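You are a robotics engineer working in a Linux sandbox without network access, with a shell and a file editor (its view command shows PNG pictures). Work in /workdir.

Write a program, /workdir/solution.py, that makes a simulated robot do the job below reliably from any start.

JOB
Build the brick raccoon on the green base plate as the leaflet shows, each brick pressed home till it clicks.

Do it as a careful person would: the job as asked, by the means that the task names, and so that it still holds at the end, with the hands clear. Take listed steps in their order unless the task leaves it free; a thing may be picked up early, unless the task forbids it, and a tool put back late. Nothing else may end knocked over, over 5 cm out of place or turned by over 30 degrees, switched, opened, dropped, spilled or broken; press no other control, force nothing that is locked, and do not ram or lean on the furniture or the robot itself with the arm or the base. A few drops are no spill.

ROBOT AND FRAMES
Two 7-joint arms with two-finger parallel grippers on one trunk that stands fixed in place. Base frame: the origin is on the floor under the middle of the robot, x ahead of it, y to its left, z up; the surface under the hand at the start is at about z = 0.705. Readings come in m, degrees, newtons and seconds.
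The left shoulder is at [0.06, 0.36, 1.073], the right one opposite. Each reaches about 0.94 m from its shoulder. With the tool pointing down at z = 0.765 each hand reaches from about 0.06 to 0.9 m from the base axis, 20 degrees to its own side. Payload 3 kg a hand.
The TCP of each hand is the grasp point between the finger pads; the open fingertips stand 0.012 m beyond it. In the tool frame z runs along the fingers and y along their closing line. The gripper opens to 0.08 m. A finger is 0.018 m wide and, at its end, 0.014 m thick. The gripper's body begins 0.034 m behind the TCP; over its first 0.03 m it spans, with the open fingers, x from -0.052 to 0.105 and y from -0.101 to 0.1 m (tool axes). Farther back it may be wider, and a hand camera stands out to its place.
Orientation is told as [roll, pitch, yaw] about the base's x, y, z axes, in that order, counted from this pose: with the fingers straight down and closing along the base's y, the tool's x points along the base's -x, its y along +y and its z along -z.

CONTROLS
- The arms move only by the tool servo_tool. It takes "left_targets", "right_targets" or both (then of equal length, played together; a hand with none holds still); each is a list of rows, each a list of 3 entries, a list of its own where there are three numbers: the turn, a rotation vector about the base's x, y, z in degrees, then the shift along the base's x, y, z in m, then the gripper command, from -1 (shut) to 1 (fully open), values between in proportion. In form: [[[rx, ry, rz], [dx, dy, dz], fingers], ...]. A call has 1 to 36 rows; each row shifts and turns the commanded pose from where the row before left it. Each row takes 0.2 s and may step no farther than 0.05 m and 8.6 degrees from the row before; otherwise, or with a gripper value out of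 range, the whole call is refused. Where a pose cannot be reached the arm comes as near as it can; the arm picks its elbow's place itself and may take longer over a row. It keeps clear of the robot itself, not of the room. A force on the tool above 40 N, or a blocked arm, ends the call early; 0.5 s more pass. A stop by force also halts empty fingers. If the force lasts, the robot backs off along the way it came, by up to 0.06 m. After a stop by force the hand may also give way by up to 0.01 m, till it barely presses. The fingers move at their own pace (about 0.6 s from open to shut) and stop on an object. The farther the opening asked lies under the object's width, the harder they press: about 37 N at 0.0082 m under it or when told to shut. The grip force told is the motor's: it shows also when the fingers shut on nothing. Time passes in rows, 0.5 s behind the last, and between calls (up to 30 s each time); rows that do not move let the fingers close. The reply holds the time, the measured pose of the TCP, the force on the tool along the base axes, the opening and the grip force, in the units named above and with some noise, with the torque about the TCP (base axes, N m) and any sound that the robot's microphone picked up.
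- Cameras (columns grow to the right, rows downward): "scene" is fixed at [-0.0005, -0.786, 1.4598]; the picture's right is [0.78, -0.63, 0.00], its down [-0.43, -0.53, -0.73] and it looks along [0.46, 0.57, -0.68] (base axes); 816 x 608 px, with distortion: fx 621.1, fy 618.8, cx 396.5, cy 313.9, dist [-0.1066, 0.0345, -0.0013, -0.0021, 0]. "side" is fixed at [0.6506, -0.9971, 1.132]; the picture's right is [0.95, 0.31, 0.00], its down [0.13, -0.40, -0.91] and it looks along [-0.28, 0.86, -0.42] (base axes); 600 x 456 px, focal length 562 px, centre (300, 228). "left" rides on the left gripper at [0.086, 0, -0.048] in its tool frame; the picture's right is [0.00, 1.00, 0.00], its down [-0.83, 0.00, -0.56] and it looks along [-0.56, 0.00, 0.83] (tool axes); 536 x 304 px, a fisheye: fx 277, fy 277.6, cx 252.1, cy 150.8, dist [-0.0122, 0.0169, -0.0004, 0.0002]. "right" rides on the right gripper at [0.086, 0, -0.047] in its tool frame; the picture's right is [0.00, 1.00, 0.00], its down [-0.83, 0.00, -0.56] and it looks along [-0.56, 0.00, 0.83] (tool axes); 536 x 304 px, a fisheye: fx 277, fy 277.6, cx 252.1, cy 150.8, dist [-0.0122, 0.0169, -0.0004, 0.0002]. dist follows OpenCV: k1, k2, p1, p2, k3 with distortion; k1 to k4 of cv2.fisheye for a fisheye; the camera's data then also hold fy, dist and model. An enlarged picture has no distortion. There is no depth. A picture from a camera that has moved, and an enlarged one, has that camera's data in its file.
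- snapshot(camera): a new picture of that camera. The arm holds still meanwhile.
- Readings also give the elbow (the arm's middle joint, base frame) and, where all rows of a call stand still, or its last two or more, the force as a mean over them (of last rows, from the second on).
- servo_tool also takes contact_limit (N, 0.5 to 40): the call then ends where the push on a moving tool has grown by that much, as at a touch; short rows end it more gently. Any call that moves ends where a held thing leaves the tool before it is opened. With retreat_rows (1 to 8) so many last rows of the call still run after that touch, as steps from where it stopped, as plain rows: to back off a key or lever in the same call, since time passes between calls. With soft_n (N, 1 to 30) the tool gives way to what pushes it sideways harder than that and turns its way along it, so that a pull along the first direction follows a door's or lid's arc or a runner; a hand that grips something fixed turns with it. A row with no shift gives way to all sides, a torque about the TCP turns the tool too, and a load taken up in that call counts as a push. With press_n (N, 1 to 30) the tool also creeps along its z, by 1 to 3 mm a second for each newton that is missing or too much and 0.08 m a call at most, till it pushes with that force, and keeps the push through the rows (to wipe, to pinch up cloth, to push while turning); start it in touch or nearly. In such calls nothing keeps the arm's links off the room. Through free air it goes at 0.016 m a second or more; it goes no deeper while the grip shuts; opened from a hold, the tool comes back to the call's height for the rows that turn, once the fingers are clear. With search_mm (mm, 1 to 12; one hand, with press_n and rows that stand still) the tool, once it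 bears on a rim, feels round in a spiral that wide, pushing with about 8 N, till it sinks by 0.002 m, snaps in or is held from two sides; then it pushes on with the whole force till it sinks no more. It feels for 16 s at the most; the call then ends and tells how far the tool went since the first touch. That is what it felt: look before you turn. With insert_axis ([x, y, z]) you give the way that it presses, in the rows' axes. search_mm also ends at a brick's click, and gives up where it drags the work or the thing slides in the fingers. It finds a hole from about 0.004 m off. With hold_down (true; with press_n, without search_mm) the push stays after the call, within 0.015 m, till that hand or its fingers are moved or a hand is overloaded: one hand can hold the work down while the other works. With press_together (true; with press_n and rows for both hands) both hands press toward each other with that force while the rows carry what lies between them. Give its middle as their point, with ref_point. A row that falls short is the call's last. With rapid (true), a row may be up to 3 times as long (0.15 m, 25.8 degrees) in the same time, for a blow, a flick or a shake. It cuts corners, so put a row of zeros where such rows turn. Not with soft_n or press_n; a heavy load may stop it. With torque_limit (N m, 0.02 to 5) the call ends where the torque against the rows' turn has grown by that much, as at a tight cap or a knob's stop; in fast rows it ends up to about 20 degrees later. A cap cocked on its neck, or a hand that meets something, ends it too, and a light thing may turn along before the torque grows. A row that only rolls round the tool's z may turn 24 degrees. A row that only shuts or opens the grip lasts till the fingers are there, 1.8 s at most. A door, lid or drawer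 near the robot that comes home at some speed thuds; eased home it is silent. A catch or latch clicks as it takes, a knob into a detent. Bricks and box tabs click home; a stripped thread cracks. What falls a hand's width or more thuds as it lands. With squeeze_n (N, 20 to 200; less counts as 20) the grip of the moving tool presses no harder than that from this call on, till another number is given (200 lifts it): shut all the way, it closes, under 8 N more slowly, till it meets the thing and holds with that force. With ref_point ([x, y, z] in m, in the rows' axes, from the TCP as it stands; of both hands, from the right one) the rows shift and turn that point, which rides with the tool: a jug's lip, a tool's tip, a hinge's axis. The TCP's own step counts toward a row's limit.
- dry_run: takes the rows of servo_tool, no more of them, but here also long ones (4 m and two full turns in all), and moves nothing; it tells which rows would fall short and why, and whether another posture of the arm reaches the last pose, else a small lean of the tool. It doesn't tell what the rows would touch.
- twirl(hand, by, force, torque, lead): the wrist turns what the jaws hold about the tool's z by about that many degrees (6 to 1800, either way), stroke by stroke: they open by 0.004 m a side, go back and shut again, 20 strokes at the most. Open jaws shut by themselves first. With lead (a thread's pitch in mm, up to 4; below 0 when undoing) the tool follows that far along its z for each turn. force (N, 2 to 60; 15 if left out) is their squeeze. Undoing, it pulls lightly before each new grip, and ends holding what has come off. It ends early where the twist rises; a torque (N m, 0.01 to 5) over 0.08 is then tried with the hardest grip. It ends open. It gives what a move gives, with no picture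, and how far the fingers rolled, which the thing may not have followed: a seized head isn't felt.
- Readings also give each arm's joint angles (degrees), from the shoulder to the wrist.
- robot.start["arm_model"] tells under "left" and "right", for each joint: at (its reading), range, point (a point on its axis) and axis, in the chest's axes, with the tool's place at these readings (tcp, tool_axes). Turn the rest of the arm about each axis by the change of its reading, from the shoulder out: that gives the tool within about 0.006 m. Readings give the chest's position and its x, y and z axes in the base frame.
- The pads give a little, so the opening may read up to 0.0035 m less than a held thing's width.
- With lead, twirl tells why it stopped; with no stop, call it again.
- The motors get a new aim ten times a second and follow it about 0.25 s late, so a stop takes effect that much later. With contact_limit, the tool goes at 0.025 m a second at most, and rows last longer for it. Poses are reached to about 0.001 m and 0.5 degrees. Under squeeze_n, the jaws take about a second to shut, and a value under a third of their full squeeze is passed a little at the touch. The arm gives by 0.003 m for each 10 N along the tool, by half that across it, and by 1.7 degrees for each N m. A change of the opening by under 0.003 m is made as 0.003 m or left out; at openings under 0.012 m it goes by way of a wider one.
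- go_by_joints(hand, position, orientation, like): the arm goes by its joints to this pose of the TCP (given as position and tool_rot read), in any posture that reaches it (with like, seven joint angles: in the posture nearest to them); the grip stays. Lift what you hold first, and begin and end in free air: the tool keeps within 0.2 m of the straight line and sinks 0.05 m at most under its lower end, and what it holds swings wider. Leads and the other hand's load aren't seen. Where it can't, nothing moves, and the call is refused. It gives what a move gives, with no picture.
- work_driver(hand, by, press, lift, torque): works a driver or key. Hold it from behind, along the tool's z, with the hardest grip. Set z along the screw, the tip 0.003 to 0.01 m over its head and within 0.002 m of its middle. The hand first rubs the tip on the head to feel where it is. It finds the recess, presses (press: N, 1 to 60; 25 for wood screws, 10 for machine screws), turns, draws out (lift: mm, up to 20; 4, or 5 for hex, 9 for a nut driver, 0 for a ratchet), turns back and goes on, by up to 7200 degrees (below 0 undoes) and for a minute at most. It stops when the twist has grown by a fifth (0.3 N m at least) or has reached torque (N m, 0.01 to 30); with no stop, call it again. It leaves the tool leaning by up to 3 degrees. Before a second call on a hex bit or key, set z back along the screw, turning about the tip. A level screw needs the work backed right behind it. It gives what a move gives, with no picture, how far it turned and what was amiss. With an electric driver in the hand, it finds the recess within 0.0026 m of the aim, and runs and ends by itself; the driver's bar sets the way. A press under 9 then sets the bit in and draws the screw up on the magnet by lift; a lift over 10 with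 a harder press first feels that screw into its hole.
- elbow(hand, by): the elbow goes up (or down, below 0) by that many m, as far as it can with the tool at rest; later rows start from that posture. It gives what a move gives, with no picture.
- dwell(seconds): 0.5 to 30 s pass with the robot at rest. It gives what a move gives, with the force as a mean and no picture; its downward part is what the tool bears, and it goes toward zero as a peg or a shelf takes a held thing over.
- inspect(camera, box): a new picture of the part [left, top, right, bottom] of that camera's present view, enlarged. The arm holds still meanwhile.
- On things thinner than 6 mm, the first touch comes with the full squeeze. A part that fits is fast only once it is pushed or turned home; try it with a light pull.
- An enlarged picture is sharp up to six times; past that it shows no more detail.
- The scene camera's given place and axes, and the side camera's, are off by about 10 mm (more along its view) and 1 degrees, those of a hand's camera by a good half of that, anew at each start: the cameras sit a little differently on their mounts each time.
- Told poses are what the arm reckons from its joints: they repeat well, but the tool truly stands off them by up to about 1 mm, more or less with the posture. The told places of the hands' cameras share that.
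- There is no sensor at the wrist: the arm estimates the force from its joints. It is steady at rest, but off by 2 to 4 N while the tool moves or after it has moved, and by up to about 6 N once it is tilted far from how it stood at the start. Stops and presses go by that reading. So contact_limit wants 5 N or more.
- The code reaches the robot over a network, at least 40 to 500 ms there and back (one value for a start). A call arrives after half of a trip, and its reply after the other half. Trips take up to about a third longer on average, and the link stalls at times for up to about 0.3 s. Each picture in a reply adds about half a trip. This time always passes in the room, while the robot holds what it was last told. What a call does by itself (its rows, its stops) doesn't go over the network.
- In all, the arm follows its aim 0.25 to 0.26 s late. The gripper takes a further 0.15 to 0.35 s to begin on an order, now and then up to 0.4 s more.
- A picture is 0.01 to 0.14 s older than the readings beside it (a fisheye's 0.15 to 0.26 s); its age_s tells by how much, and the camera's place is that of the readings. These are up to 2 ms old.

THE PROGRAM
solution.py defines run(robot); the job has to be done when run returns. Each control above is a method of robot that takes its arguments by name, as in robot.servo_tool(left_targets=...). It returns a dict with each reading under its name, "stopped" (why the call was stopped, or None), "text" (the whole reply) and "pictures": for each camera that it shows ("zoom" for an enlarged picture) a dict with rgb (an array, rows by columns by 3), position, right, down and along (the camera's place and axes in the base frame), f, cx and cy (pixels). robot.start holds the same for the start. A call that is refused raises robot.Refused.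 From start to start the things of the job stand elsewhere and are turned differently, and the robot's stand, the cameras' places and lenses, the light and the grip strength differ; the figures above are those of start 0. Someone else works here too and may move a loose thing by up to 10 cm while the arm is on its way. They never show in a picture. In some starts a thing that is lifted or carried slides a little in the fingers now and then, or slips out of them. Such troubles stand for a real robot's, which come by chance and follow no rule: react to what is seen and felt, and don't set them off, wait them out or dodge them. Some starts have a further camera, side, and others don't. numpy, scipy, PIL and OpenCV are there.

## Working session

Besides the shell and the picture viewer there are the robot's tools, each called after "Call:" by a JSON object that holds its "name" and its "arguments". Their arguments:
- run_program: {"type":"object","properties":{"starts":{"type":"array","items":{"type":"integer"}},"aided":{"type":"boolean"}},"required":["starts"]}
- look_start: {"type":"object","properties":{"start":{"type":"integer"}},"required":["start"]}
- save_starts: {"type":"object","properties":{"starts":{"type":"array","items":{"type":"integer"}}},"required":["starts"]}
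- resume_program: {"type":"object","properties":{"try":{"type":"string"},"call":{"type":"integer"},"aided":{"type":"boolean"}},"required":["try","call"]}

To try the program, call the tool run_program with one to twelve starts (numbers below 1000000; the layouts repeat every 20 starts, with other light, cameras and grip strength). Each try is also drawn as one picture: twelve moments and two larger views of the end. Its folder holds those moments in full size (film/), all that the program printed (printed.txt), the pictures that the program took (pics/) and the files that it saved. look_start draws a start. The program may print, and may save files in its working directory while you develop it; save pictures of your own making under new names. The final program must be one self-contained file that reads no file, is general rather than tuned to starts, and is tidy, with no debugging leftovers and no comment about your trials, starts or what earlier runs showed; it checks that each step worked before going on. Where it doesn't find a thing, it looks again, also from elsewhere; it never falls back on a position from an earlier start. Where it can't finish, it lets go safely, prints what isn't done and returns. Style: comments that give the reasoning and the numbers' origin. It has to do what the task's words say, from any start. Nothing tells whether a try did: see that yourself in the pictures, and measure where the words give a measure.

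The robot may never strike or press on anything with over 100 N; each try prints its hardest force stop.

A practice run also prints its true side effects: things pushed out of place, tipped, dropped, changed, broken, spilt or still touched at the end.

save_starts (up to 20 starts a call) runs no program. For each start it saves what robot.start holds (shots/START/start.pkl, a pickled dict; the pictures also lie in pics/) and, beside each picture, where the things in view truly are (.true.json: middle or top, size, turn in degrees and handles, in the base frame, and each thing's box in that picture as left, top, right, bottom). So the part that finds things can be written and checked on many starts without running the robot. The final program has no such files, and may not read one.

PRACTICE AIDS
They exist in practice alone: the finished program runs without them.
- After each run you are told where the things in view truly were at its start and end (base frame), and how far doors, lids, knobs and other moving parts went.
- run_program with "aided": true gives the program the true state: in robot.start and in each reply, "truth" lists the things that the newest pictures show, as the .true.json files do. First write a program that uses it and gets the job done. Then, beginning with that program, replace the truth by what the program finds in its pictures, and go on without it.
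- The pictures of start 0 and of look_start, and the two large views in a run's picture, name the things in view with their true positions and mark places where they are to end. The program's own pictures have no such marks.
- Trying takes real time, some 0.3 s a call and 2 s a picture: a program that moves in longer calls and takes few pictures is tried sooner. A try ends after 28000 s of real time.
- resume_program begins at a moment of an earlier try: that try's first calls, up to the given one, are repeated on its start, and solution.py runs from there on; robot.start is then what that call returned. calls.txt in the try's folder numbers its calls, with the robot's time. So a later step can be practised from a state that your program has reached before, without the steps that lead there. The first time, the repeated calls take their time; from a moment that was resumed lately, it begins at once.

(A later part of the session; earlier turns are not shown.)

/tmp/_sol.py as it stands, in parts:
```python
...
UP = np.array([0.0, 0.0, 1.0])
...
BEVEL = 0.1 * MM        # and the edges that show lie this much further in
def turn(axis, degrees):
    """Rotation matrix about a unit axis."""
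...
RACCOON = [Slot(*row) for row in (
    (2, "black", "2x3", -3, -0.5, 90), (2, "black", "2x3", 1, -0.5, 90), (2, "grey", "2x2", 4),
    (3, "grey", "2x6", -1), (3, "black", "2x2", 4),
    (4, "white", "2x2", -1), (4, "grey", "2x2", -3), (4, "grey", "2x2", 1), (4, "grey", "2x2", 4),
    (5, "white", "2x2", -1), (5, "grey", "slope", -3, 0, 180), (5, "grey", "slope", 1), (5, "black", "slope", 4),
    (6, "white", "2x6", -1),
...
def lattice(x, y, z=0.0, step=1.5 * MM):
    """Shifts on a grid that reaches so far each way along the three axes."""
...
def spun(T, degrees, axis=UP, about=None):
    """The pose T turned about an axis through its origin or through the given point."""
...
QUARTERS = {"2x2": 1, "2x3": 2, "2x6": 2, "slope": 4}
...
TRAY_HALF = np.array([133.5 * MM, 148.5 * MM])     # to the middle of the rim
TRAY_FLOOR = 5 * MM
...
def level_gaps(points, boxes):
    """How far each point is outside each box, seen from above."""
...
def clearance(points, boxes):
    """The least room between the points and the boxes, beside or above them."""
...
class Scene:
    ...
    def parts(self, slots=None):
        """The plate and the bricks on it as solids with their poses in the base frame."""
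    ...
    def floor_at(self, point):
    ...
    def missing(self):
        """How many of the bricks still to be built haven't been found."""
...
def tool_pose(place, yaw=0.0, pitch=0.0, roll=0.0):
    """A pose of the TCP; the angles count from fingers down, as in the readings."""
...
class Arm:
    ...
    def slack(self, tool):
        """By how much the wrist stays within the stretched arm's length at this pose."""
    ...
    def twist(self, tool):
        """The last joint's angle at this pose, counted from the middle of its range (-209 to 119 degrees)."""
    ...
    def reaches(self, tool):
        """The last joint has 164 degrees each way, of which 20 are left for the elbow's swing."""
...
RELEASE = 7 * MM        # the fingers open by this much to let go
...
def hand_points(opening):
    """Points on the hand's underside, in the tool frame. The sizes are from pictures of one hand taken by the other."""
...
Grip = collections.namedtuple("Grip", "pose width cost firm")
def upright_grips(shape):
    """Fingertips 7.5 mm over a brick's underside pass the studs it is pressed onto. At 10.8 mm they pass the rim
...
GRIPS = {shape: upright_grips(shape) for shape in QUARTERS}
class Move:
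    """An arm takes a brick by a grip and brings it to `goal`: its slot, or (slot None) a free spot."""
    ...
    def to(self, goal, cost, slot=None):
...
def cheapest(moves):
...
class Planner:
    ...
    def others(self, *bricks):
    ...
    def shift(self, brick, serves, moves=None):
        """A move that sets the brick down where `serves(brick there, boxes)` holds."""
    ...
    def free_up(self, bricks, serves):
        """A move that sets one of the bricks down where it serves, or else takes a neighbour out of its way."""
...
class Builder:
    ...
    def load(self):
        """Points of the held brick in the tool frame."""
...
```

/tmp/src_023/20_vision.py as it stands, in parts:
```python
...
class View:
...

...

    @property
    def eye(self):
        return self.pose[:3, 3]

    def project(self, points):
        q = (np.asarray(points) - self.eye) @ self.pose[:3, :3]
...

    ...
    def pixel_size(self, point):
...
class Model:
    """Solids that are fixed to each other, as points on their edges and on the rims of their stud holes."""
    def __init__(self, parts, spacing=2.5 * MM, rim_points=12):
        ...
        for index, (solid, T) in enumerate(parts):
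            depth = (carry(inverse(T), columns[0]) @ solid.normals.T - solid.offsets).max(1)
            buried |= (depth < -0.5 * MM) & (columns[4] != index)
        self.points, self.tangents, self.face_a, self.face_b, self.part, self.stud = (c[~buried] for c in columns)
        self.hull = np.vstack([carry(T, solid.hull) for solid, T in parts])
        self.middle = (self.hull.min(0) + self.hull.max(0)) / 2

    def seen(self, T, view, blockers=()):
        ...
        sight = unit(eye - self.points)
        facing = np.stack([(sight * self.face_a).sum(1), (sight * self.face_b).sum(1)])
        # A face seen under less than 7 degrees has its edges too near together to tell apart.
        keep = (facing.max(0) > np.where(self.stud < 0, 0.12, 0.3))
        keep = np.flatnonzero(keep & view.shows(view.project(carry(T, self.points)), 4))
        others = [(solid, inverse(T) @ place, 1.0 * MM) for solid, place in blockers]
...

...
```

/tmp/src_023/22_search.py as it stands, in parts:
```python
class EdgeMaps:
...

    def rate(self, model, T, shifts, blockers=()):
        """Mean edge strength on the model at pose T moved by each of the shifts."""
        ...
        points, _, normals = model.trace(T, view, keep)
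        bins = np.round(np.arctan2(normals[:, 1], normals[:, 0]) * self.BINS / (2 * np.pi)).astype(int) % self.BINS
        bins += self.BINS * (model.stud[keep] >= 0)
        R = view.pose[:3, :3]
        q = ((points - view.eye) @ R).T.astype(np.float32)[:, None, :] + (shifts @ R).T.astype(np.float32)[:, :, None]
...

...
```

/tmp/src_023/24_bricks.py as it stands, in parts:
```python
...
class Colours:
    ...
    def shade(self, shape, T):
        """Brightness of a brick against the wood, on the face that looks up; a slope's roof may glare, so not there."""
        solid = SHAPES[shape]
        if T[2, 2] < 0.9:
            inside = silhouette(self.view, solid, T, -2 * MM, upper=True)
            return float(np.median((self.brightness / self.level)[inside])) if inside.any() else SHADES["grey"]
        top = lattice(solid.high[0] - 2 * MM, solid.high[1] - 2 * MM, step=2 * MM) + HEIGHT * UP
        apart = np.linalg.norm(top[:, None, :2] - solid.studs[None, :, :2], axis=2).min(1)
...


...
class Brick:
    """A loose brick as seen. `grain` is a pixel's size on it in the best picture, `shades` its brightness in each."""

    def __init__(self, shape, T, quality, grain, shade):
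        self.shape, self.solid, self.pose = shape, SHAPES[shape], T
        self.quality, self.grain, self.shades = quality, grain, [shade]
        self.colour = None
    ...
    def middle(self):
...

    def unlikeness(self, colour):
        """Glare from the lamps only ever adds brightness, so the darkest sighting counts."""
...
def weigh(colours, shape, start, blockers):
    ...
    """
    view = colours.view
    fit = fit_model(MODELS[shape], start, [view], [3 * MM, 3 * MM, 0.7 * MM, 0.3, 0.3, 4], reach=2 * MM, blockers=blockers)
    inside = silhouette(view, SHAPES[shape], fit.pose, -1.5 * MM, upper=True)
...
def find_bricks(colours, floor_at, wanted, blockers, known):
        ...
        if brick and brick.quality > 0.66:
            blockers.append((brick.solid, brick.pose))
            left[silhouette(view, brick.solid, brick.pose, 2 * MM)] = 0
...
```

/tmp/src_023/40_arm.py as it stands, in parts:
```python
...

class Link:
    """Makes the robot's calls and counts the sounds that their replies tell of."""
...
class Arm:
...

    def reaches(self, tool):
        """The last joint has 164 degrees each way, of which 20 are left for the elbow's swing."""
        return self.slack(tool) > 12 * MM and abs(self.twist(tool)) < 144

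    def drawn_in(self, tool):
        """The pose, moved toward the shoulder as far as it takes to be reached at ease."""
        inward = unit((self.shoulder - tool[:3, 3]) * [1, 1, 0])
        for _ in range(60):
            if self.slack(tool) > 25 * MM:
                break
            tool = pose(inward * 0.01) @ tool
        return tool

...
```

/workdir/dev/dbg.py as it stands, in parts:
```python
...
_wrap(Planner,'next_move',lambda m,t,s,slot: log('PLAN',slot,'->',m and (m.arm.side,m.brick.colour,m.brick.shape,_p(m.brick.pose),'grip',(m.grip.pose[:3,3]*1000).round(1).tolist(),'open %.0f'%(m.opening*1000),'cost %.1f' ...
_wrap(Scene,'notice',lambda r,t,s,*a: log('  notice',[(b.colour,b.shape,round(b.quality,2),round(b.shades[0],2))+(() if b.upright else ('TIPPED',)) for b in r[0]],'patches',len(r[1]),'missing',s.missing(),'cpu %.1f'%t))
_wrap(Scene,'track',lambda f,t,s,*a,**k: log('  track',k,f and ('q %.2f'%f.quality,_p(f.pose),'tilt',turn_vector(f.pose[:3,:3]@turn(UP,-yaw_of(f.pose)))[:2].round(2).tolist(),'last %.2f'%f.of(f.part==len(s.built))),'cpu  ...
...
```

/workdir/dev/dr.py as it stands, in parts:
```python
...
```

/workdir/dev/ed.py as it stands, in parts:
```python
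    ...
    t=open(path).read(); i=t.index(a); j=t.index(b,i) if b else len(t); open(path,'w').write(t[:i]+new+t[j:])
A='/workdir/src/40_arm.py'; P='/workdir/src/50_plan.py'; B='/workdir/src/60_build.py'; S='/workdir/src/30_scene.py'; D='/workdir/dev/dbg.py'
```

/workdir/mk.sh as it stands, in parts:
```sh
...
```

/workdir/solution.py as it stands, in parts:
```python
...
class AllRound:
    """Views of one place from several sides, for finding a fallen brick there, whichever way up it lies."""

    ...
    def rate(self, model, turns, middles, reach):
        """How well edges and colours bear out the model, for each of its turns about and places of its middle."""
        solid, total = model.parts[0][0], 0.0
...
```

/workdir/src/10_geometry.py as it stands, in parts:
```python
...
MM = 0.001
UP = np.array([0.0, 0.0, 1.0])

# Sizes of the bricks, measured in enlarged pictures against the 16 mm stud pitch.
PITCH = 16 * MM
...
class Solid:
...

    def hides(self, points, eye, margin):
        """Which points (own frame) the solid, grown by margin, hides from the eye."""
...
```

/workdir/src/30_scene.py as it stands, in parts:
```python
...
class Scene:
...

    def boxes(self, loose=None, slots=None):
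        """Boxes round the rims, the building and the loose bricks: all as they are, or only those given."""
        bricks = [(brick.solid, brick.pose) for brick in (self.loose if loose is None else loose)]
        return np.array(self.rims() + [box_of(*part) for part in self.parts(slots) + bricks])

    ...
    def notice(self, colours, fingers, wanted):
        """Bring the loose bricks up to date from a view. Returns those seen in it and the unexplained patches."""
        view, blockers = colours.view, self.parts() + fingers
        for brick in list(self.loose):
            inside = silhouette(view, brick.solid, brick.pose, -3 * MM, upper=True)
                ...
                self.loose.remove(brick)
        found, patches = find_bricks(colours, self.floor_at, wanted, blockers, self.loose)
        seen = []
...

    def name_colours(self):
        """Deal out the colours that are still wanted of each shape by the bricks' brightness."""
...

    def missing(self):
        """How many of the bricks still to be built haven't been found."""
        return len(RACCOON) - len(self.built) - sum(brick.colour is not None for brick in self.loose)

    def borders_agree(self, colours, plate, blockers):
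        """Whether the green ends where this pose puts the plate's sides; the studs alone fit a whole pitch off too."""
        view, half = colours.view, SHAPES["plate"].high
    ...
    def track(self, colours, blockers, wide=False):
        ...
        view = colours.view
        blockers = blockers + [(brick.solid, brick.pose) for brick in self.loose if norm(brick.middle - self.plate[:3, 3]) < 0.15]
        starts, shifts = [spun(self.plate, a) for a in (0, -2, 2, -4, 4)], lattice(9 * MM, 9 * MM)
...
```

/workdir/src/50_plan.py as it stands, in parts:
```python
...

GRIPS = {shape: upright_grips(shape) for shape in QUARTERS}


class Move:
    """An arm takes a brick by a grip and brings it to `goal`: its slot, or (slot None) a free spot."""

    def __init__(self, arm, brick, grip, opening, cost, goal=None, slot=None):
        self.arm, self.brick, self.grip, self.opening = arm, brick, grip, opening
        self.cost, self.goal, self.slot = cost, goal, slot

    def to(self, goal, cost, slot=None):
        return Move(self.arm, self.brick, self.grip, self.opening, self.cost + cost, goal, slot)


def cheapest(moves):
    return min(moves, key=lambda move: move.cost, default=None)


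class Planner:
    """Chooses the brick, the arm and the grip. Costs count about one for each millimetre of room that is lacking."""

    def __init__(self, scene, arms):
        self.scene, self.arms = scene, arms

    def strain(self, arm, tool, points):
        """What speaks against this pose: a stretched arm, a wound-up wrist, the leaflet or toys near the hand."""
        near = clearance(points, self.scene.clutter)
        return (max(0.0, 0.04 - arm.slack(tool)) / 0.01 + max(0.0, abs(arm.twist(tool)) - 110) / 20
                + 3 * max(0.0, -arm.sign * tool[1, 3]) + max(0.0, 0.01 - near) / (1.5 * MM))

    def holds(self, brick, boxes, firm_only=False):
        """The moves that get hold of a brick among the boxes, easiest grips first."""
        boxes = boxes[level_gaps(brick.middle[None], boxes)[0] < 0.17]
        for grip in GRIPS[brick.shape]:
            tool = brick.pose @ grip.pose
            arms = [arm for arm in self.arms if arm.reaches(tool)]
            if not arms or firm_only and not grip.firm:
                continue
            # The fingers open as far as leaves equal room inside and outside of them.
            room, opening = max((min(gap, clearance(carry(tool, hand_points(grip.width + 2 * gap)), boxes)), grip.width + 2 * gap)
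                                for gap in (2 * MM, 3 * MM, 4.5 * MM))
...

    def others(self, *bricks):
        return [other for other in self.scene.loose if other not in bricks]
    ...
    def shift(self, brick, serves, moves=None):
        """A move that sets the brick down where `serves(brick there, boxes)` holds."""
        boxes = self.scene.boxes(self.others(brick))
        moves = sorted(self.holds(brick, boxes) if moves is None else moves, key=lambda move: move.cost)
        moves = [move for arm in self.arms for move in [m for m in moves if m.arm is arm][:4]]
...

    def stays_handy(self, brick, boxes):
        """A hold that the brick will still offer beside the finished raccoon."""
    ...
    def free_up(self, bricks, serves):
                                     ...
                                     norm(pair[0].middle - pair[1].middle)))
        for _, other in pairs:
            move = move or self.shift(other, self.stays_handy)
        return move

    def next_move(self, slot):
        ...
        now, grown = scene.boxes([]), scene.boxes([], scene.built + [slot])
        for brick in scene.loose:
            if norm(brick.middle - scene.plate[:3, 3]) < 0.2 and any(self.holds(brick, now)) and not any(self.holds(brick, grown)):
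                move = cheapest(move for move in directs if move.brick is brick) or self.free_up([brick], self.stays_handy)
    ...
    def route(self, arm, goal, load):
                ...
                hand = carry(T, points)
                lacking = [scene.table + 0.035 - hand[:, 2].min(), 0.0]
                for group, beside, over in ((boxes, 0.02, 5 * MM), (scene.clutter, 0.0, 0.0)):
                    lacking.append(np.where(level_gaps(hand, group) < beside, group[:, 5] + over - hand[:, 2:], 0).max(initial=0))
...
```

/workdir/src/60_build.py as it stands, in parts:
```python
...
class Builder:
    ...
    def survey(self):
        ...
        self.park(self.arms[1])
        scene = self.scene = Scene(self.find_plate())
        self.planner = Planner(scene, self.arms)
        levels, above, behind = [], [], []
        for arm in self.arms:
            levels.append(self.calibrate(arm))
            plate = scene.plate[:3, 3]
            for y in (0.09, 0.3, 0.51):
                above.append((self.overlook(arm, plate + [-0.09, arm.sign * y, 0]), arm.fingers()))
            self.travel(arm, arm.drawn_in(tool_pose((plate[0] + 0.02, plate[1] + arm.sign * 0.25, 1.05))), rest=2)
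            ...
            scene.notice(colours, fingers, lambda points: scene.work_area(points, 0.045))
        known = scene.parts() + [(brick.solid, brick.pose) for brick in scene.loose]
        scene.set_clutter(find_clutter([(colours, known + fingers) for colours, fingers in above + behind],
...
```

```bash
cd /workdir; cp -r src /tmp/src_before_strays; cat > src/28_strays.py <<'E'


class AllRound:
    """Views of one place from several sides, for finding a fallen brick there, whichever way up it lies."""

    CUBE_TURNS = Rotation.create_group("O")
    # The search, stage by stage: how far off an edge still counts (pixels of 0.7 mm), how many poses go on, and
    # how often each of them is shaken.
    STAGES = ((6, 3000, 8), (6, 600, 25), (3, 150, 50), (1, 40, 80))

    def __init__(self, sights, point, known, colour):
        self.sights, self.point, self.known, self.colour = sights, point, known, colour
        self.layers = []
        for colours in sights:
            edges = EdgeMaps(colours.view, point)
            view = edges.view
            # The bounds on the brightness are wide, as a black face may glare and a light one lie in shadow.
            shade = colours.brightness / colours.level
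            body = colours.neutral & (shade < 0.55 if colour == "black" else shade > 0.33)
            green, body = (cv2.resize(mask.astype(np.float32), view.rgb.shape[:2], interpolation=cv2.INTER_AREA)
                           for mask in (colours.green, body))
            # Where a known brick shows, the fallen one may be before or behind it: that speaks for neither.
            taken = np.zeros(green.shape, bool)
            for solid, T in known:
                taken |= silhouette(view, solid, T, 1.5 * MM) & (solid is not SHAPES["plate"])
            maps, spread = edges.maps * ~taken * (cv2.blur(green, (5, 5)) < 0.9), {}
            for reach in range(1, 7):
                spread[reach] = np.maximum(maps, 0.35 * taken).astype(np.float32)
                maps = np.array([0.15 * m + 0.85 * cv2.dilate(m, np.ones((3, 3))) for m in maps])
            body[taken] = 0.5
            self.layers.append((view, spread, cv2.GaussianBlur(body, (0, 0), 2)))

    @staticmethod
    def pixels(view, q):
        """Rows and columns of points in the camera's frame."""
        return tuple((q[..., k] / q[..., 2] * np.float32(view.f) + np.float32(view.centre[k] + 0.5))
                     .astype(np.int32).clip(0, len(view.rgb) - 1) for k in (1, 0))

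    def rate(self, model, turns, middles, reach):
        """How well edges and colours bear out the model, for each of its turns about and places of its middle."""
        solid, total = model.parts[0][0], 0.0
        use = model.stud < (0 if reach > 1 else np.inf)
        points = np.vstack([model.points[use] - solid.middle, 0.75 * (solid.corners - solid.middle), [(0, 0, 0)]])
        count, holes = use.sum(), model.stud[use] >= 0
        for view, spread, body in self.layers:
            axes = (turns.as_matrix().transpose(0, 2, 1) @ view.pose[:3, :3]).astype(np.float32)
            centres = ((middles - view.eye) @ view.pose[:3, :3]).astype(np.float32)
            q = points.astype(np.float32) @ axes + centres[:, None]
            rows, columns = self.pixels(view, q)
            along = model.tangents[use].astype(np.float32) @ axes
            along = along[..., :2] - q[:, :count, :2] * (along[..., 2:] / q[:, :count, 2:])
            layer = EdgeMaps.layer(along[..., 0], -along[..., 1], holes)
            sight = -(axes @ unit(centres)[..., None])[..., 0]
            facing = np.maximum(sight @ model.face_a[use].T, sight @ model.face_b[use].T) > model.least_slant[use]
            total += (spread[reach][layer, rows[:, :count], columns[:, :count]] * facing).sum(1) / facing.sum(1)
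            total += 0.5 * body[rows[:, count:], columns[:, count:]].mean(1)
        return total

    def places(self, floor):
        """Random places for a brick's middle: off the floor, outside the known things, and in the brick's colour."""
        places = self.point + CHANCE.uniform(-0.07, 0.07, (300000, 3))
        places = places[places[:, 2] > floor + 7 * MM]
        colour = sum(body[self.pixels(view, (places - view.eye) @ view.pose[:3, :3])] for view, _, body in self.layers)
        places = places[np.argsort(-colour)[:15000]]
        for solid, T in self.known:
            places = places[solid.outside(carry(inverse(T), places)) > 6 * MM]
        return places[:2000]

    def guess(self, solid, places):
        """The solid's likeliest pose, from random ones that are shaken at random and keep what rates better."""
        sparse, middles = Model([(solid, np.eye(4))], 8 * MM, 6), places.repeat(10, 0)
        turns = Rotation.from_quat(CHANCE.normal(size=(len(middles), 4)))
        for reach, count, shakes in self.STAGES:
            ratings = self.rate(sparse, turns, middles, reach)
            best = np.argsort(-ratings)[:count]
            ratings, turns, middles, count = ratings[best], turns[best], middles[best], len(best)
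            for _ in range(shakes):
                steps = CHANCE.normal(size=(2, count, 3)) * CHANCE.uniform(0.12, 0.6, (2, count, 1)) * (reach + 1) * MM
                # Now and then a pose is laid on another face, as the outline may fit that way too.
                flips = self.CUBE_TURNS[CHANCE.integers(24, size=count)].as_rotvec() * (CHANCE.random((count, 1)) < 0.2)
                turned = Rotation.from_rotvec(steps[0] / solid.high[0]) * turns * Rotation.from_rotvec(flips)
                rated = self.rate(sparse, turned, middles + steps[1], reach)
                better = (rated > ratings)[:, None]
                turns = Rotation.from_quat(np.where(better, turned.as_quat(), turns.as_quat()))
                middles, ratings = middles + better * steps[1], np.maximum(rated, ratings)
        return pose(middles[ratings.argmax()], turns[int(ratings.argmax())].as_matrix()) @ pose(-solid.middle)

    def judge(self, shape, start):
        """The brick as fitted from a guess."""
        model, views = MODELS[shape], [colours.view for colours in self.sights]
        T = fit_model(model, start, views, [2 * MM] * 3 + [5] * 3, reach=2 * MM, blockers=self.known).pose
        # The arm's poses err by up to 1 mm, differently for each view; so each view is judged with that leeway.
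        fits = [fit_model(model, T, [view], [0.7 * MM] * 3 + [0.5] * 3, blockers=self.known) for view in views]
        quality = np.concatenate([fit.support for fit in fits] + [[0.0]]).mean()
        return Brick(shape, T, float(quality), views[0].pixel_size(self.point), SHADES[self.colour])

    def find(self, shape, floor):
        """A brick of this shape, or None. A right pose has over 0.6 of its edges borne out, a wrong one about 0.4."""
        places, found = self.places(floor), []
        while len(places) and len(found) < 3 and not any(brick.quality > 0.66 for brick in found):
            found.append(self.judge(shape, self.guess(SHAPES[shape], places)))
        return max((brick for brick in found if brick.quality > 0.56), key=lambda brick: brick.quality, default=None)
E
python - <<'E'
import sys; sys.path.insert(0,'/workdir/dev')
from ed import *
G='/workdir/src/10_geometry.py'; V='/workdir/src/20_vision.py'; SE='/workdir/src/22_search.py'; BR='/workdir/src/24_bricks.py'
sub(G,"UP = np.array([0.0, 0.0, 1.0])\n","UP = np.array([0.0, 0.0, 1.0])\nCHANCE = np.random.default_rng(0)\n")
sub(G,'''    def hides(self''','''    def outside(self, points):
        """How far points (own frame) lie beyond the nearest face, studs apart; below 0 inside."""
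        return (points @ self.normals.T - self.offsets).max(1)

    def hides(self''')
sub(V,'''            depth = (carry(inverse(T), columns[0]) @ solid.normals.T - solid.offsets).max(1)
            buried |= (depth < -0.5 * MM) & (columns[4] != index)
''','''            buried |= (solid.outside(carry(inverse(T), columns[0])) < -0.5 * MM) & (columns[4] != index)
''')
sub(V,'''        self.hull = np.vstack([carry(T, solid.hull)''','''        # A face seen under less than 7 degrees has its edges too near together to tell apart; a hole takes 17.
        self.least_slant = np.where(self.stud < 0, 0.12, 0.3)
        self.hull = np.vstack([carry(T, solid.hull)''')
sub(V,'''        facing = np.stack([(sight * self.face_a).sum(1), (sight * self.face_b).sum(1)])
        # A face seen under less than 7 degrees has its edges too near together to tell apart.
        keep = (facing.max(0) > np.where(self.stud < 0, 0.12, 0.3))
        keep = np.flatnonzero(keep & view''','''        facing = np.maximum((sight * self.face_a).sum(1), (sight * self.face_b).sum(1)) > self.least_slant
        keep = np.flatnonzero(facing & view''')
sub(SE,'''    def rate(self, model, T''','''    @classmethod
    def layer(cls, down, right, holes):
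        """Which map goes with an edge's normal in the picture."""
        return np.round(np.arctan2(down, right) * cls.BINS / (2 * np.pi)).astype(int) % cls.BINS + cls.BINS * holes

    def rate(self, model, T''')
sub(SE,'''        bins = np.round(np.arctan2(normals[:, 1], normals[:, 0]) * self.BINS / (2 * np.pi)).astype(int) % self.BINS
        bins += self.BINS * (model.stud[keep] >= 0)
''','''        bins = self.layer(normals[:, 1], normals[:, 0], model.stud[keep] >= 0)
''')
sub(BR,'''        """Brightness of a brick against the wood, on the face that looks up; a slope's roof may glare, so not there."""
        solid = SHAPES[shape]
        if T[2, 2] < 0.9:
            inside = silhouette(self.view, solid, T, -2 * MM, upper=True)
            return float(np.median((self.brightness / self.level)[inside])) if inside.any() else SHADES["grey"]
''','''        """Brightness of an upright brick against the wood, taken between its studs; a slope's roof may glare."""
        solid = SHAPES[shape]
''')
sub(BR,'''in each."""

    def __init__''','''in each."""

    stray = False       # whether it has fallen, and lies on its side or top or on something else

    def __init__''')
sub(BR,'''    @property
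    def upright(self):
        return self.pose[2, 2] > 0.97

''','')
sub(BR,'''    def unlikeness''','''    @property
    def part(self):
        return self.solid, self.pose

    def unlikeness''')
sub(S,'''        bricks = [(brick.solid, brick.pose) for brick in (self.loose if loose is None else loose)]
''','''        bricks = [brick.part for brick in (self.loose if loose is None else loose)]
''')
sub(S,'''    def boxes(self''','''    def floors(self):
        """The table's top and the trays' floors as boxes."""
        trays = [(*T[:2, 3], np.radians(yaw_of(T)), *TRAY_HALF, self.table + TRAY_FLOOR) for T in self.trays]
        return np.array(trays + [(0, 0, 0, 2, 2, self.table)])

    def boxes(self''')
sub(S,'''        view, blockers = colours.view, self.parts() + fingers
''','''        view = colours.view
''')
sub(S,'''        found, patches = find_bricks(''','''        blockers = self.parts() + fingers + [brick.part for brick in self.loose if brick.stray]
        found, patches = find_bricks(''')
sub(S,'''    def name_colours(self)''','''    def find_fallen(self, sights, point):
        """Add the missing bricks that views from all round a point show, whichever way up; returns them."""
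        found = []
        for _ in self.missing():
            sure = [brick for brick in self.loose if brick.quality > 0.66 or brick in found]
            known = self.parts() + [brick.part for brick in sure if norm(brick.middle - point) < 0.25]
            bricks = [AllRound(sights, point, known, colour).find(shape, self.table) for colour, shape in self.missing()]
            brick = max(filter(None, bricks), key=lambda brick: brick.quality, default=None)
            if brick is None:
                break
            floor = self.floor_at(brick.middle)
            brick.stray = np.abs(carry(brick.pose, brick.solid.corners[brick.solid.corners[:, 2] < MM])[:, 2] - floor).max() > 2 * MM
            if not brick.stray:
                brick.pose = pose(np.append(brick.pose[:2, 3], floor), yaw=yaw_of(brick.pose))
            self.loose = [other for other in self.loose if not other.overlaps(brick)] + [brick]
            self.name_colours()
            found.append(brick)
        return found

    def name_colours(self)''')
between(S,'    def missing(self)','    def borders_agree','''    def missing(self):
        """Colour and shape of each brick that is still to be built and hasn't been found."""
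        wanted = collections.Counter((slot.colour, slot.shape) for slot in RACCOON[len(self.built):])
        return list((wanted - collections.Counter((brick.colour, brick.shape) for brick in self.loose)).elements())

''')
sub(S,"[(brick.solid, brick.pose) for brick in self.loose if norm(","[brick.part for brick in self.loose if norm(")
sub(BR,"blockers.append((brick.solid, brick.pose))","blockers.append(brick.part)")
sub(B,"[(brick.solid, brick.pose) for brick in scene.loose]","[brick.part for brick in scene.loose]")
sub(D,"+(() if b.upright else ('TIPPED',))","")
E
cat dev/dv.py | head -20
cat > dev/t_stray.py <<'E'
from dr import *
import sys
rows=[]; sel=[int(a) for a in sys.argv[1:]]; out={}
for n,f in enumerate(drops()):
    if sel and n not in sel: continue
    d=loaddrop(f); sc=d['b'].scene; t=d['truth']; c=np.array(t['centre'])
    known=sc.parts()+[(o.solid,o.pose) for o in sc.loose if not hasattr(o,'odd')]
    known=[k for k in known if norm(k[1][:3,3]-c)<0.25]
    t0=time.process_time(); A=AllRound([Colours(v) for v in d['views']],c+[0.02,-0.02,0],known,d['colour']); t1=time.process_time()
    br=A.find(d['shape'],sc.table); t2=time.process_time()
    if not br: print(n,d['colour'],d['shape'],'NONE'); continue
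    T=br.pose; mid=carry(T,[0,0,0.0117]); out[f]=T
    print(n,d['colour'],d['shape'],'q %.2f'%br.quality,'err',((mid-c)*1000).round(1),'tilt %.0f vs %d'%(np.degrees(np.arccos(T[2,2])),t['tilt']),'cpu %.1f %.1f'%(t1-t0,t2-t1),'down',(-T[2,:3]).round(2),'z %.0f'%((carry(T,br.solid.hull)[:,2].min()-sc.table)*1000),'built',len(sc.built),flush=True)
if not sel: pickle.dump(out,open('/tmp/stray_poses.pkl','wb'))
E
./mk.sh; cd dev; python t_stray.py
```

```text
import sys,glob,pickle,json,time
sys.path.insert(0,'/workdir/dev')
def load(upto=99):
    src=''.join(open(f).read() for f in sorted(glob.glob('/workdir/src/*.py')) if int(f.split('/')[-1][:2])<=upto)
    open('/tmp/_sol.py','w').write(src)
    return compile(src,'/tmp/_sol.py','exec')
exec(load())
from mont import mont
np.set_printoptions(precision=4,suppress=True,linewidth=160)
def canvas(view,scale=1,gain=1.4):
    im=(255*(view.rgb[...,::-1].clip(0,255)/255)**(1/gain)).astype(np.uint8).copy()
    return cv2.resize(im,None,fx=scale,fy=scale,interpolation=cv2.INTER_CUBIC) if scale!=1 else im
def draw(im,view,model,T,col=(0,0,255),blockers=(),scale=1):
    k=model.seen(T,view,blockers); px=view.project(carry(T,model.points[k]))
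    for p in px: cv2.circle(im,tuple(int(v) for v in np.round(((p+.5)*scale-.5)*16)),int(12*scale**.5),col,-1,cv2.LINE_AA,4)
    return im
def loadpic(path):
    p=json.load(open(path.replace('.png','.json'))); p['rgb']=cv2.imread(path)[...,::-1].copy(); return p
1925 solution.py
0 grey 2x2 q 0.83 err [-0.3  1.1  0.2] tilt 22 vs 22 cpu 1.1 2.2 down [ 0.24 -0.29 -0.93] z 0 built 0
1 black slope q 0.79 err [ 1.5 -0.  -0.4] tilt 139 vs 140 cpu 1.1 2.1 down [ 0.66 -0.    0.75] z 4 built 0
2 grey slope q 0.72 err [0.2 0.5 0.1] tilt 128 vs 128 cpu 0.9 4.4 down [-0.79 -0.01  0.62] z 0 built 0
3 white 2x6 q 0.87 err [-0.3  0.2 -0. ] tilt 18 vs 17 cpu 1.0 4.5 down [ 0.   -0.31 -0.95] z 5 built 0
4 black 2x2 q 0.76 err [ 0.7 -0.7 -1.1] tilt 90 vs 90 cpu 1.0 2.1 down [-0.01  1.   -0.  ] z 4 built 0
5 grey 2x2 q 0.78 err [ 0.5  0.6 -0.4] tilt 0 vs 0 cpu 0.8 2.0 down [ 0.  0. -1.] z -1 built 6
6 grey slope q 0.77 err [ 0.4  0.9 -0.2] tilt 1 vs 0 cpu 0.8 2.1 down [-0.01  0.   -1.  ] z -1 built 6
7 grey 2x6 q 0.86 err [ 0.3 -0.1  0.9] tilt 90 vs 90 cpu 0.9 4.2 down [-0. -1. -0.] z 0 built 6
8 grey 2x2 q 0.79 err [ 0.   0.7 -0. ] tilt 90 vs 90 cpu 0.9 2.1 down [ 0.  1. -0.] z 5 built 6
9 grey slope q 0.73 err [37.  16.7  6.5] tilt 1 vs 140 cpu 0.9 2.3 down [-0.01 -0.   -1.  ] z 0 built 6
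10 white 2x2 q 0.88 err [-0.2  0.3  0.6] tilt 179 vs 180 cpu 0.9 2.1 down [-0.01 -0.    1.  ] z 5 built 6
11 black 2x3 q 0.80 err [ 0.4 -0.4  0.4] tilt 0 vs 0 cpu 0.8 2.4 down [-0.   -0.01 -1.  ] z 10 built 0
12 white 2x6 q 0.85 err [-0.6  0.3  0.8] tilt 164 vs 165 cpu 0.8 3.7 down [-0.    0.27  0.96] z -0 built 0
13 white 2x2 q 0.82 err [ 0.1 -1.2  0.2] tilt 89 vs 90 cpu 0.8 2.1 down [ 1.    0.01 -0.01] z 5 built 0
14 black 2x3 q 0.76 err [ 0.  -1.  -0.6] tilt 180 vs 180 cpu 0.9 2.2 down [ 0. -0.  1.] z 4 built 0
15 grey slope q 0.65 err [-0.8 -0.   0.1] tilt 90 vs 90 cpu 0.8 5.8 down [-0. -1. -0.] z 5 built 0
16 black 2x2 q 0.75 err [-0.2  0.3 -0.1] tilt 90 vs 90 cpu 0.8 2.1 down [ 0. -1. -0.] z 5 built 0
17 grey 2x2 q 0.72 err [-0.2  0.5 -0.4] tilt 1 vs 0 cpu 0.9 1.9 down [-0.01  0.   -1.  ] z -1 built 0
18 grey slope q 0.78 err [ 0.3 -0.7 -0. ] tilt 0 vs 0 cpu 0.9 2.0 down [-0. -0. -1.] z 5 built 0
```

```bash
cd /workdir; python - <<'E'
import sys; sys.path.insert(0,'/workdir/dev')
from ed import *
sub(A,'''class Link:''','''def leans(tool):
    """Whether the hand is more than 25 degrees from upright, as it only is for fallen bricks."""
    return tool[2, 2] > -0.9


class Link:''')
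between(A,'    def reaches(self','    def drawn_in','''    def reaches(self, tool):
        """The last joint has 164 degrees each way, of which 20 are left for the elbow's swing and 24 for a lean."""
        return self.slack(tool) > 12 * MM and abs(self.twist(tool)) < 144 - 24 * leans(tool)

    def spine(self, tool):
        """Points through the wrist and the forearm, which are about 0.06 m thick round them."""
        behind = tool[:3, 3] - np.outer([0.15, 0.25, self.wrist_behind], tool[:3, 2])
        toward = self.shoulder - behind[-1]
        wrist = behind[-1] + self.wrist_aside * unit(toward - (toward @ tool[:3, 2]) * tool[:3, 2])
        return np.vstack([behind, wrist, wrist + 0.1 * unit(self.shoulder + 0.3 * UP - wrist)])

''')
sub(P,'''GRIPS = {shape: upright_grips(shape) for shape in QUARTERS}
''','''GRIPS = {shape: upright_grips(shape) for shape in QUARTERS}


@functools.lru_cache(None)
def stray_grips(shape):
    """Grips from all sides, for a fallen brick: across each of its axes that the fingers span, 10 degrees apart.

    The pads hold 6 mm beyond the TCP, on faces that lie opposite each other, and the brick stays 6 mm off the housing.
    """
    solid, grips = SHAPES[shape], []
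    half, low, high = solid.high - solid.middle, solid.hull.min(0), solid.hull.max(0)
    for closing in np.eye(3)[high - low < 0.06]:
        for pinch in solid.middle + lattice(*half * (1 - closing), step=5 * MM):
            if (solid.outside(pinch + np.outer([0, 1, -1], closing * (half - MM))) > [-4 * MM, 0, 0]).any():
                continue
            between = pinch + closing * ((low + high) / 2 - pinch)
            for angle, y in itertools.product(range(0, 360, 10), (closing, -closing)):
                z = turn(closing, angle) @ np.roll(closing, 1)
                T = pose(between - 6 * MM * z, np.array([np.cross(y, z), y, z]).T)
                if carry(inverse(T), solid.hull)[:, 2].min() > -0.028:
                    width = round(closing @ (high - low) + 2 * BEVEL, 4)
                    grips.append(Grip(T, width, 2 * norm((pinch - solid.middle) / half), False))
    return grips


# How many more moves it takes to stand a brick up from each of its faces, in the order of the solid's normals.
# A move turns it a quarter round the fingers' closing line, and the fingers don't span a 2x6 lengthwise.
MOVES_LEFT = {"2x2": (0, 1, 2, 1, 1, 1), "2x3": (0, 1, 2, 1, 1, 1), "2x6": (0, 1, 2, 1, 2, 2), "slope": (0, 2, 2, 2, 1, 1, 1)}
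# The hand may pitch from 45 degrees with its camera down to 55 with it up; beyond that the wrist's joints end.
PITCHES = np.arange(-45, 56, 5)


def laying(shape, grip):
    """The best way to lay a brick down from this grip: cost, moves left, the hand's pitch and its TCP's height.

    The brick settles on the face that lies under its centre, and that has to hold for 10 degrees more or less too.
    The less it falls once it is let go, the better.
    """
    solid, centre = SHAPES[shape], SHAPES[shape].corners.mean(0)
    angles = np.radians(PITCHES + np.array([[0], [-10], [10]]))
    down = np.stack([-np.sin(angles), 0 * angles, np.cos(angles)], -1) @ grip.pose[:3, :3].T
    over = solid.offsets - solid.normals @ centre
    faces = (down @ solid.normals.T / over).argmax(-1)
    left = np.array(MOVES_LEFT[shape])[faces].max(0)
    hand = carry(grip.pose, hand_points(grip.width + RELEASE))
    floor = np.maximum((solid.hull @ down[0].T).max(0), (hand @ down[0].T).max(0) + 4 * MM)
    costs = 15 * left + (floor - down[0] @ centre - over[faces[0]]) / (3 * MM) + np.abs(PITCHES) / 30
    best = costs.argmin()
    return costs[best], left[best], PITCHES[best], floor[best] - down[0, best] @ grip.pose[:3, 3]
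''')
between(P,'    def holds(self','    def others','''    def gets_to(self, arm, tool, boxes):
        """Whether the arm reaches the pose, and with the hand leaning, its wrist stays clear too."""
        in_range = -0.71 < tool[2, 0] < 0.82 and abs(tool[2, 1]) < 0.5 and tool[2, 2] < -0.57      # as in PITCHES
        return in_range and arm.reaches(tool) and not (
            leans(tool) and clearance(arm.spine(tool), np.vstack([boxes, self.scene.clutter])) < 0.06)

    def holds(self, brick, boxes, firm_only=False):
        """The moves that get hold of a brick among the boxes."""
        near = boxes[level_gaps(brick.middle[None], boxes)[0] < 0.17]
        near = np.vstack([near, self.scene.floors()]) if brick.stray else near
        for grip in stray_grips(brick.shape) if brick.stray else GRIPS[brick.shape]:
            tool = brick.pose @ grip.pose
            arms = [arm for arm in self.arms if (grip.firm or not firm_only) and self.gets_to(arm, tool, boxes)]
            if not arms:
                continue
            # The fingers open as far as leaves equal room inside and outside of them.
            room, opening = max((min(gap, clearance(carry(tool, hand_points(grip.width + 2 * gap)), near)), grip.width + 2 * gap)
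                                for gap in (2 * MM, 3 * MM, 4.5 * MM))
            if room > 1.3 * MM:
                for arm in arms:
                    strain = self.strain(arm, tool, carry(tool, hand_points(opening)))
                    yield Move(arm, brick, grip, opening, grip.cost + max(0.0, 3.3 - room / MM) * 2 + strain)

    def landing(self, move, goal, boxes):
        """The cost of letting go of the move's brick at this pose, or None if the hand can't get there."""
        tool = goal @ move.grip.pose
        if not self.gets_to(move.arm, tool, boxes):
            return None
        points = carry(tool, hand_points(move.grip.width + RELEASE))
        return self.strain(move.arm, tool, points) if clearance(points, boxes) > 1.5 * MM else None

''')
sub(P,'''        boxes = self.scene.boxes(self.others(brick))
        moves = sorted(''','''        if brick.stray:
            return self.rescue(brick)
        boxes = self.scene.boxes(self.others(brick))
        moves = sorted(''')
sub(P,'''    def stays_handy(''','''    def roomy_spots(self, brick, boxes):
        """Some free places with their costs; a leaning hand wants 0.11 m of room round it."""
        spots, chosen = np.array(self.spots(brick, brick.middle, boxes)).reshape(-1, 3), []
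        rooms = level_gaps(spots, np.vstack([boxes, self.scene.clutter])).min(1)
        costs = (0.11 - rooms).clip(0) / 0.02 + np.linalg.norm(spots - brick.middle, axis=1) / 0.15
        for index in costs.argsort():
            if len(chosen) < 16 and all(norm(spots[index] - spot) > 0.04 for _, spot in chosen):
                chosen.append((costs[index], spots[index]))
        return chosen

    def rescue(self, brick):
        """A move that lays a fallen brick on a roomy spot, as near to upright as the hand can turn it."""
        boxes, choices = self.scene.boxes(self.others(brick)), collections.defaultdict(list)
        for move in self.holds(brick, boxes):
            cost, left, pitch, height = laying(brick.shape, move.grip)
            lean = np.degrees(np.arccos(-(brick.pose @ move.grip.pose)[2, 2].clip(-1, 1)))
            # A little chance in the cost keeps a try that has failed from being made the same way again.
            choices[move.arm, left].append((move.to(None, cost + lean / 30 + CHANCE.random()), pitch, height))
        choices = [choice for kind in choices.values() for choice in sorted(kind, key=lambda choice: choice[0].cost)[:4]]
        spots, boxes, best = self.roomy_spots(brick, boxes), np.vstack([boxes, self.scene.floors()]), None
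        for lift, (move, pitch, height), (cost, spot) in itertools.product((0, 0.012), choices, spots):
            for yaw in range(0, 360, 30):
                tool = tool_pose(spot + (height + lift) * UP, yaw, pitch)
                turning = abs(move.arm.twist(tool) - move.arm.twist(brick.pose @ move.grip.pose)) / 180
                option = move.to(tool @ inverse(move.grip.pose), cost + lift / (3 * MM) + turning)
                strain = None if best and best.cost < option.cost else self.landing(option, option.goal, boxes)
                if strain is not None:
                    best = cheapest(filter(None, (best, option.to(option.goal, strain))))
        return best

    def stays_handy(''')
sub(P,'''        for _, other in pairs:
            move = move or self.shift(other, self.stays_handy)
''','''        for brick, other in pairs:
            apart = 0.11 * brick.stray
            move = move or self.shift(other, lambda there, boxes: norm(there.middle - brick.middle) > apart
                                      and self.stays_handy(there, boxes))
''')
sub(P,'''        scene = self.scene
        bricks = [brick for brick in scene.loose if (brick.colour, brick.shape) == (slot.colour, slot.shape)]
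''','''        scene = self.scene
        # A fallen brick may lie in the way or on the building, so it is seen to first.
        move = self.free_up([brick for brick in scene.loose if brick.stray], self.stays_handy)
        if move:
            return move
        standing = [brick for brick in scene.loose if not brick.stray]
        bricks = [brick for brick in standing if (brick.colour, brick.shape) == (slot.colour, slot.shape)]
''')
sub(P,'''        for brick in scene.loose:
            if norm(brick.middle - scene.plate''','''        for brick in standing:
            if norm(brick.middle - scene.plate''')
sub(P,'''                lacking = [scene.table + 0.035 - hand[:, 2].min(), 0.0]
''','''                # With a leaning hand this high, the wrist passes over everything.
                lacking = [scene.table + (0.2 if leans(T) else 0.035) - hand[:, 2].min(), 0.0]
''')
E
cat > dev/t_resc.py <<'E'
from dr import *
import sys
poses=pickle.load(open('/tmp/stray_poses.pkl','rb'))
def desc(m):
    if not m: return None
    t=m.brick.pose@m.grip.pose; g=m.goal@m.grip.pose
    c,left,pitch,h=laying(m.brick.shape,m.grip)
    pit=lambda T:'p%.0f r%.0f tw%.0f'%(np.degrees(np.arcsin(T[2,0])),np.degrees(np.arcsin(T[2,1])),m.arm.twist(T))
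    return '%s%s w%.0f/%.0f %s -> %s left %d down %s lift %.0f cost %.1f'%('' if m.brick.stray else 'NEIGHBOUR ',m.arm.side[0],m.grip.width*1000,m.opening*1000,pit(t),pit(g),left,(-m.goal[2,:3]).round(2),(carry(m.goal,m.brick.solid.hull)[:,2].min()-sc.floor_at(m.goal[:3,3]))*1000,m.cost)
def settle(sc,m):
    s=m.brick.solid; c=s.corners.mean(0); down=-m.goal[2,:3]; f=(s.normals@down/(s.offsets-s.normals@c)).argmax()
    n=m.goal[:3,:3]@s.normals[f]; ax=np.cross(n,-UP); T=spun(m.goal,np.degrees(np.arccos((n@-UP).clip(-1,1))),unit(ax),carry(m.goal,c)) if norm(ax)>1e-6 else m.goal.copy()
    T[2,3]+=sc.floor_at(T[:3,3])-carry(T,s.hull)[:,2].min(); return T,f
def chain(b,br,show=True):
    global sc
    sc=b.scene
    for k in range(5):
        t0=time.process_time(); m=b.planner.free_up([br],b.planner.stays_handy)
        if show: print('    ',desc(m),'cpu %.1f'%(time.process_time()-t0),flush=True)
        if not m: return -1
        if m.brick is not br: m.brick.pose=m.goal; continue
        br.pose,f=settle(sc,m)
        if f==0: return k+1
    return -2
if __name__=='__main__':
  for n,f in enumerate(drops()):
    d=loaddrop(f); sc=d['b'].scene; br=Brick(d['shape'],poses[f],1,0,0); br.stray=True
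    if br.pose[2,2]>0.999 and n!=11: continue
    sc.loose=[o for o in sc.loose if not o.overlaps(br)]+[br]
    print(n,d['shape'],(-br.pose[2,:3]).round(2)); chain(d['b'],br)
E
./mk.sh; cd dev; python t_resc.py
```

```text
2032 solution.py
0 2x2 [ 0.24 -0.29 -0.93]
     l w32/41 p-17 r14 tw-5 -> p0 r0 tw5 left 0 down [-0. -0. -1.] lift 0 cost 5.5 cpu 1.0
1 slope [ 0.66 -0.    0.75]
     NEIGHBOUR r w32/38 p0 r0 tw-64 -> p0 r0 tw-75 left 0 down [-0. -0. -1.] lift 0 cost 0.9 cpu 0.5
     r w32/41 p1 r-0 tw57 -> p-0 r0 tw58 left 2 down [ 0.64 -0.    0.77] lift 0 cost 34.0 cpu 0.3
     r w32/41 p-2 r0 tw57 -> p-0 r0 tw57 left 2 down [ 0.64 -0.    0.77] lift 0 cost 33.7 cpu 0.3
     r w32/41 p-2 r0 tw58 -> p-0 r0 tw57 left 2 down [ 0.64 -0.    0.77] lift 0 cost 33.1 cpu 0.3
     r w32/41 p-2 r0 tw57 -> p-0 r0 tw57 left 2 down [ 0.64 -0.    0.77] lift 0 cost 33.1 cpu 0.3
2 slope [-0.79 -0.01  0.62]
     l w32/41 p28 r-0 tw-63 -> p-10 r0 tw-58 left 1 down [-1. -0. -0.] lift 0 cost 23.2 cpu 0.2
     l w32/41 p0 r0 tw123 -> p40 r0 tw92 left 0 down [-0.77 -0.   -0.64] lift 0 cost 9.3 cpu 0.5
3 2x6 [ 0.   -0.31 -0.95]
     NEIGHBOUR l w32/41 p0 r0 tw-34 -> p0 r0 tw26 left 0 down [-0. -0. -1.] lift 0 cost 0.5 cpu 0.9
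     l w32/38 p-0 r-18 tw25 -> p0 r0 tw17 left 0 down [ 0. -0. -1.] lift 0 cost 5.0 cpu 0.1
4 2x2 [-0.01  1.   -0.  ]
     r w32/41 p50 r-0 tw93 -> p-25 r0 tw95 left 0 down [-0.    0.26 -0.97] lift 0 cost 7.5 cpu 0.4
7 2x6 [-0. -1. -0.]
     NEIGHBOUR l w32/41 p0 r0 tw85 -> p0 r0 tw80 left 0 down [-0. -0. -1.] lift 0 cost 0.5 cpu 1.5
     r w24/32 p-30 r-0 tw-86 -> p55 r0 tw-80 left 1 down [ 1.   -0.09 -0.  ] lift 0 cost 20.7 cpu 1.4
     r w32/41 p-40 r0 tw10 -> p50 r-0 tw10 left 0 down [-0. -0. -1.] lift 2 cost 6.5 cpu 1.5
8 2x2 [ 0.  1. -0.]
     l w32/41 p20 r0 tw-12 -> p-25 r0 tw-1 left 0 down [-0.    0.71 -0.71] lift 0 cost 6.6 cpu 0.8
10 2x2 [-0.01 -0.    1.  ]
     r w32/38 p-19 r0 tw78 -> p50 r0 tw65 left 1 down [-0.94 -0.    0.34] lift 0 cost 23.6 cpu 0.4
     r w32/41 p-20 r-0 tw66 -> p45 r0 tw35 left 0 down [-0.42 -0.   -0.91] lift 0 cost 7.5 cpu 0.5
11 2x3 [-0.   -0.01 -1.  ]
     r w48/57 p-0 r-0 tw57 -> p0 r0 tw68 left 0 down [-0. -0. -1.] lift 1 cost 4.3 cpu 0.8
12 2x6 [-0.    0.27  0.96]
     l w32/41 p-0 r16 tw-106 -> p0 r0 tw28 left 2 down [-0. -0.  1.] lift 0 cost 37.2 cpu 0.4
     l w32/41 p0 r0 tw28 -> p0 r0 tw28 left 2 down [-0. -0.  1.] lift 0 cost 34.1 cpu 0.2
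     l w32/41 p0 r0 tw28 -> p0 r0 tw28 left 2 down [-0. -0.  1.] lift 0 cost 33.9 cpu 0.2
     l w32/41 p0 r0 tw28 -> p0 r0 tw28 left 2 down [-0. -0.  1.] lift 0 cost 34.0 cpu 0.2
     l w32/41 p0 r0 tw28 -> p0 r0 tw28 left 2 down [-0. -0.  1.] lift 0 cost 34.1 cpu 0.2
13 2x2 [ 1.    0.01 -0.01]
     r w32/41 p29 r-0 tw-60 -> p-30 r0 tw-51 left 0 down [ 0.5  -0.   -0.87] lift 0 cost 7.2 cpu 0.5
14 2x3 [ 0. -0.  1.]
     r w32/36 p-30 r0 tw-4 -> p55 r0 tw9 left 1 down [-1.   -0.    0.09] lift 0 cost 25.1 cpu 0.3
     r w32/41 p-20 r0 tw10 -> p50 r-0 tw9 left 0 down [-0.34  0.   -0.94] lift 0 cost 5.5 cpu 1.1
15 slope [-0. -1. -0.]
     l w32/41 p0 r-0 tw43 -> p40 r0 tw56 left 0 down [-0.   -0.77 -0.64] lift 0 cost 8.8 cpu 0.3
16 2x2 [ 0. -1. -0.]
     l w32/41 p0 r0 tw105 -> p45 r0 tw85 left 0 down [-0.   -0.71 -0.71] lift 0 cost 7.3 cpu 0.7
```

```bash
cd /workdir/dev; cat > z1.py <<'E'
from t_resc import *
import t_resc
for n in (12,1):
    f=drops()[n]; d=loaddrop(f); b=d['b']; sc=b.scene; br=Brick(d['shape'],poses[f],1,0,0); br.stray=True
    sc.loose=[o for o in sc.loose if not o.overlaps(br)]+[br]
    chain(b,br,False); print(n,br.pose[:3,3],br.pose[:3,0],'room',level_gaps(br.middle[None],sc.boxes(b.planner.others(br))).min(), sc.floor_at(br.middle)-sc.table)
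    boxes=sc.boxes(b.planner.others(br)); rows=[]
    for g in stray_grips(br.shape):
        t=br.pose@g.pose
        if not(-0.71 < t[2, 0] < 0.82 and abs(t[2, 1]) < 0.5 and t[2, 2] < -0.57): continue
        c,left,pitch,h=laying(br.shape,g)
        if left<2: rows.append((round(c,1),int(left),int(pitch),round(np.degrees(np.arcsin(t[2,0]))),[(int(a.twist(t)),int(a.slack(t)*1000),int(1000*clearance(a.spine(t),np.vstack([boxes,sc.clutter])))) for a in b.arms],round(1000*clearance(carry(t,hand_points(0.04)),boxes),1),round(1000*clearance(carry(t,hand_points(0.04)),sc.floors()),1)))
    rows=[r for r in rows if r[-1]>1.3]
    for r in sorted(rows)[:8]: print(r)
E
python z1.py
```

```text
12 [0.7396 0.2071 0.7103] [-1.  0.  0.] room 0.04965075759508253 0.0050000000000000044
(np.float64(0.0), 0, 0, 0, [(-122, 57, 42), (96, -119, 42)], 0.2, 8.5)
(np.float64(0.0), 0, 0, 0, [(-122, 62, 47), (96, -115, 47)], 5.2, 8.5)
(np.float64(0.0), 0, 0, 0, [(-122, 67, 52), (96, -111, 52)], 10.2, 8.5)
(np.float64(0.0), 0, 0, 0, [(-122, 72, 57), (96, -108, 57)], 15.2, 8.5)
(np.float64(0.0), 0, 0, 0, [(-122, 77, 62), (95, -104, 62)], 20.2, 8.5)
(np.float64(0.0), 0, 0, 0, [(-122, 81, 67), (95, -100, 67)], 23.7, 8.5)
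(np.float64(0.0), 0, 0, 0, [(-122, 86, 72), (95, -96, 72)], 28.7, 8.5)
(np.float64(0.0), 0, 0, 0, [(-122, 91, 77), (95, -92, 77)], 30.0, 8.5)
1 [ 0.6316 -0.1718  0.7262] [-0.3933  0.6813 -0.6174] room 0.07418449019681472 0.0050000000000000044
(np.float64(9.9), 0, -40, 52, [(28, -188, 91), (-121, 111, 91)], -3.3, 3.9)
```

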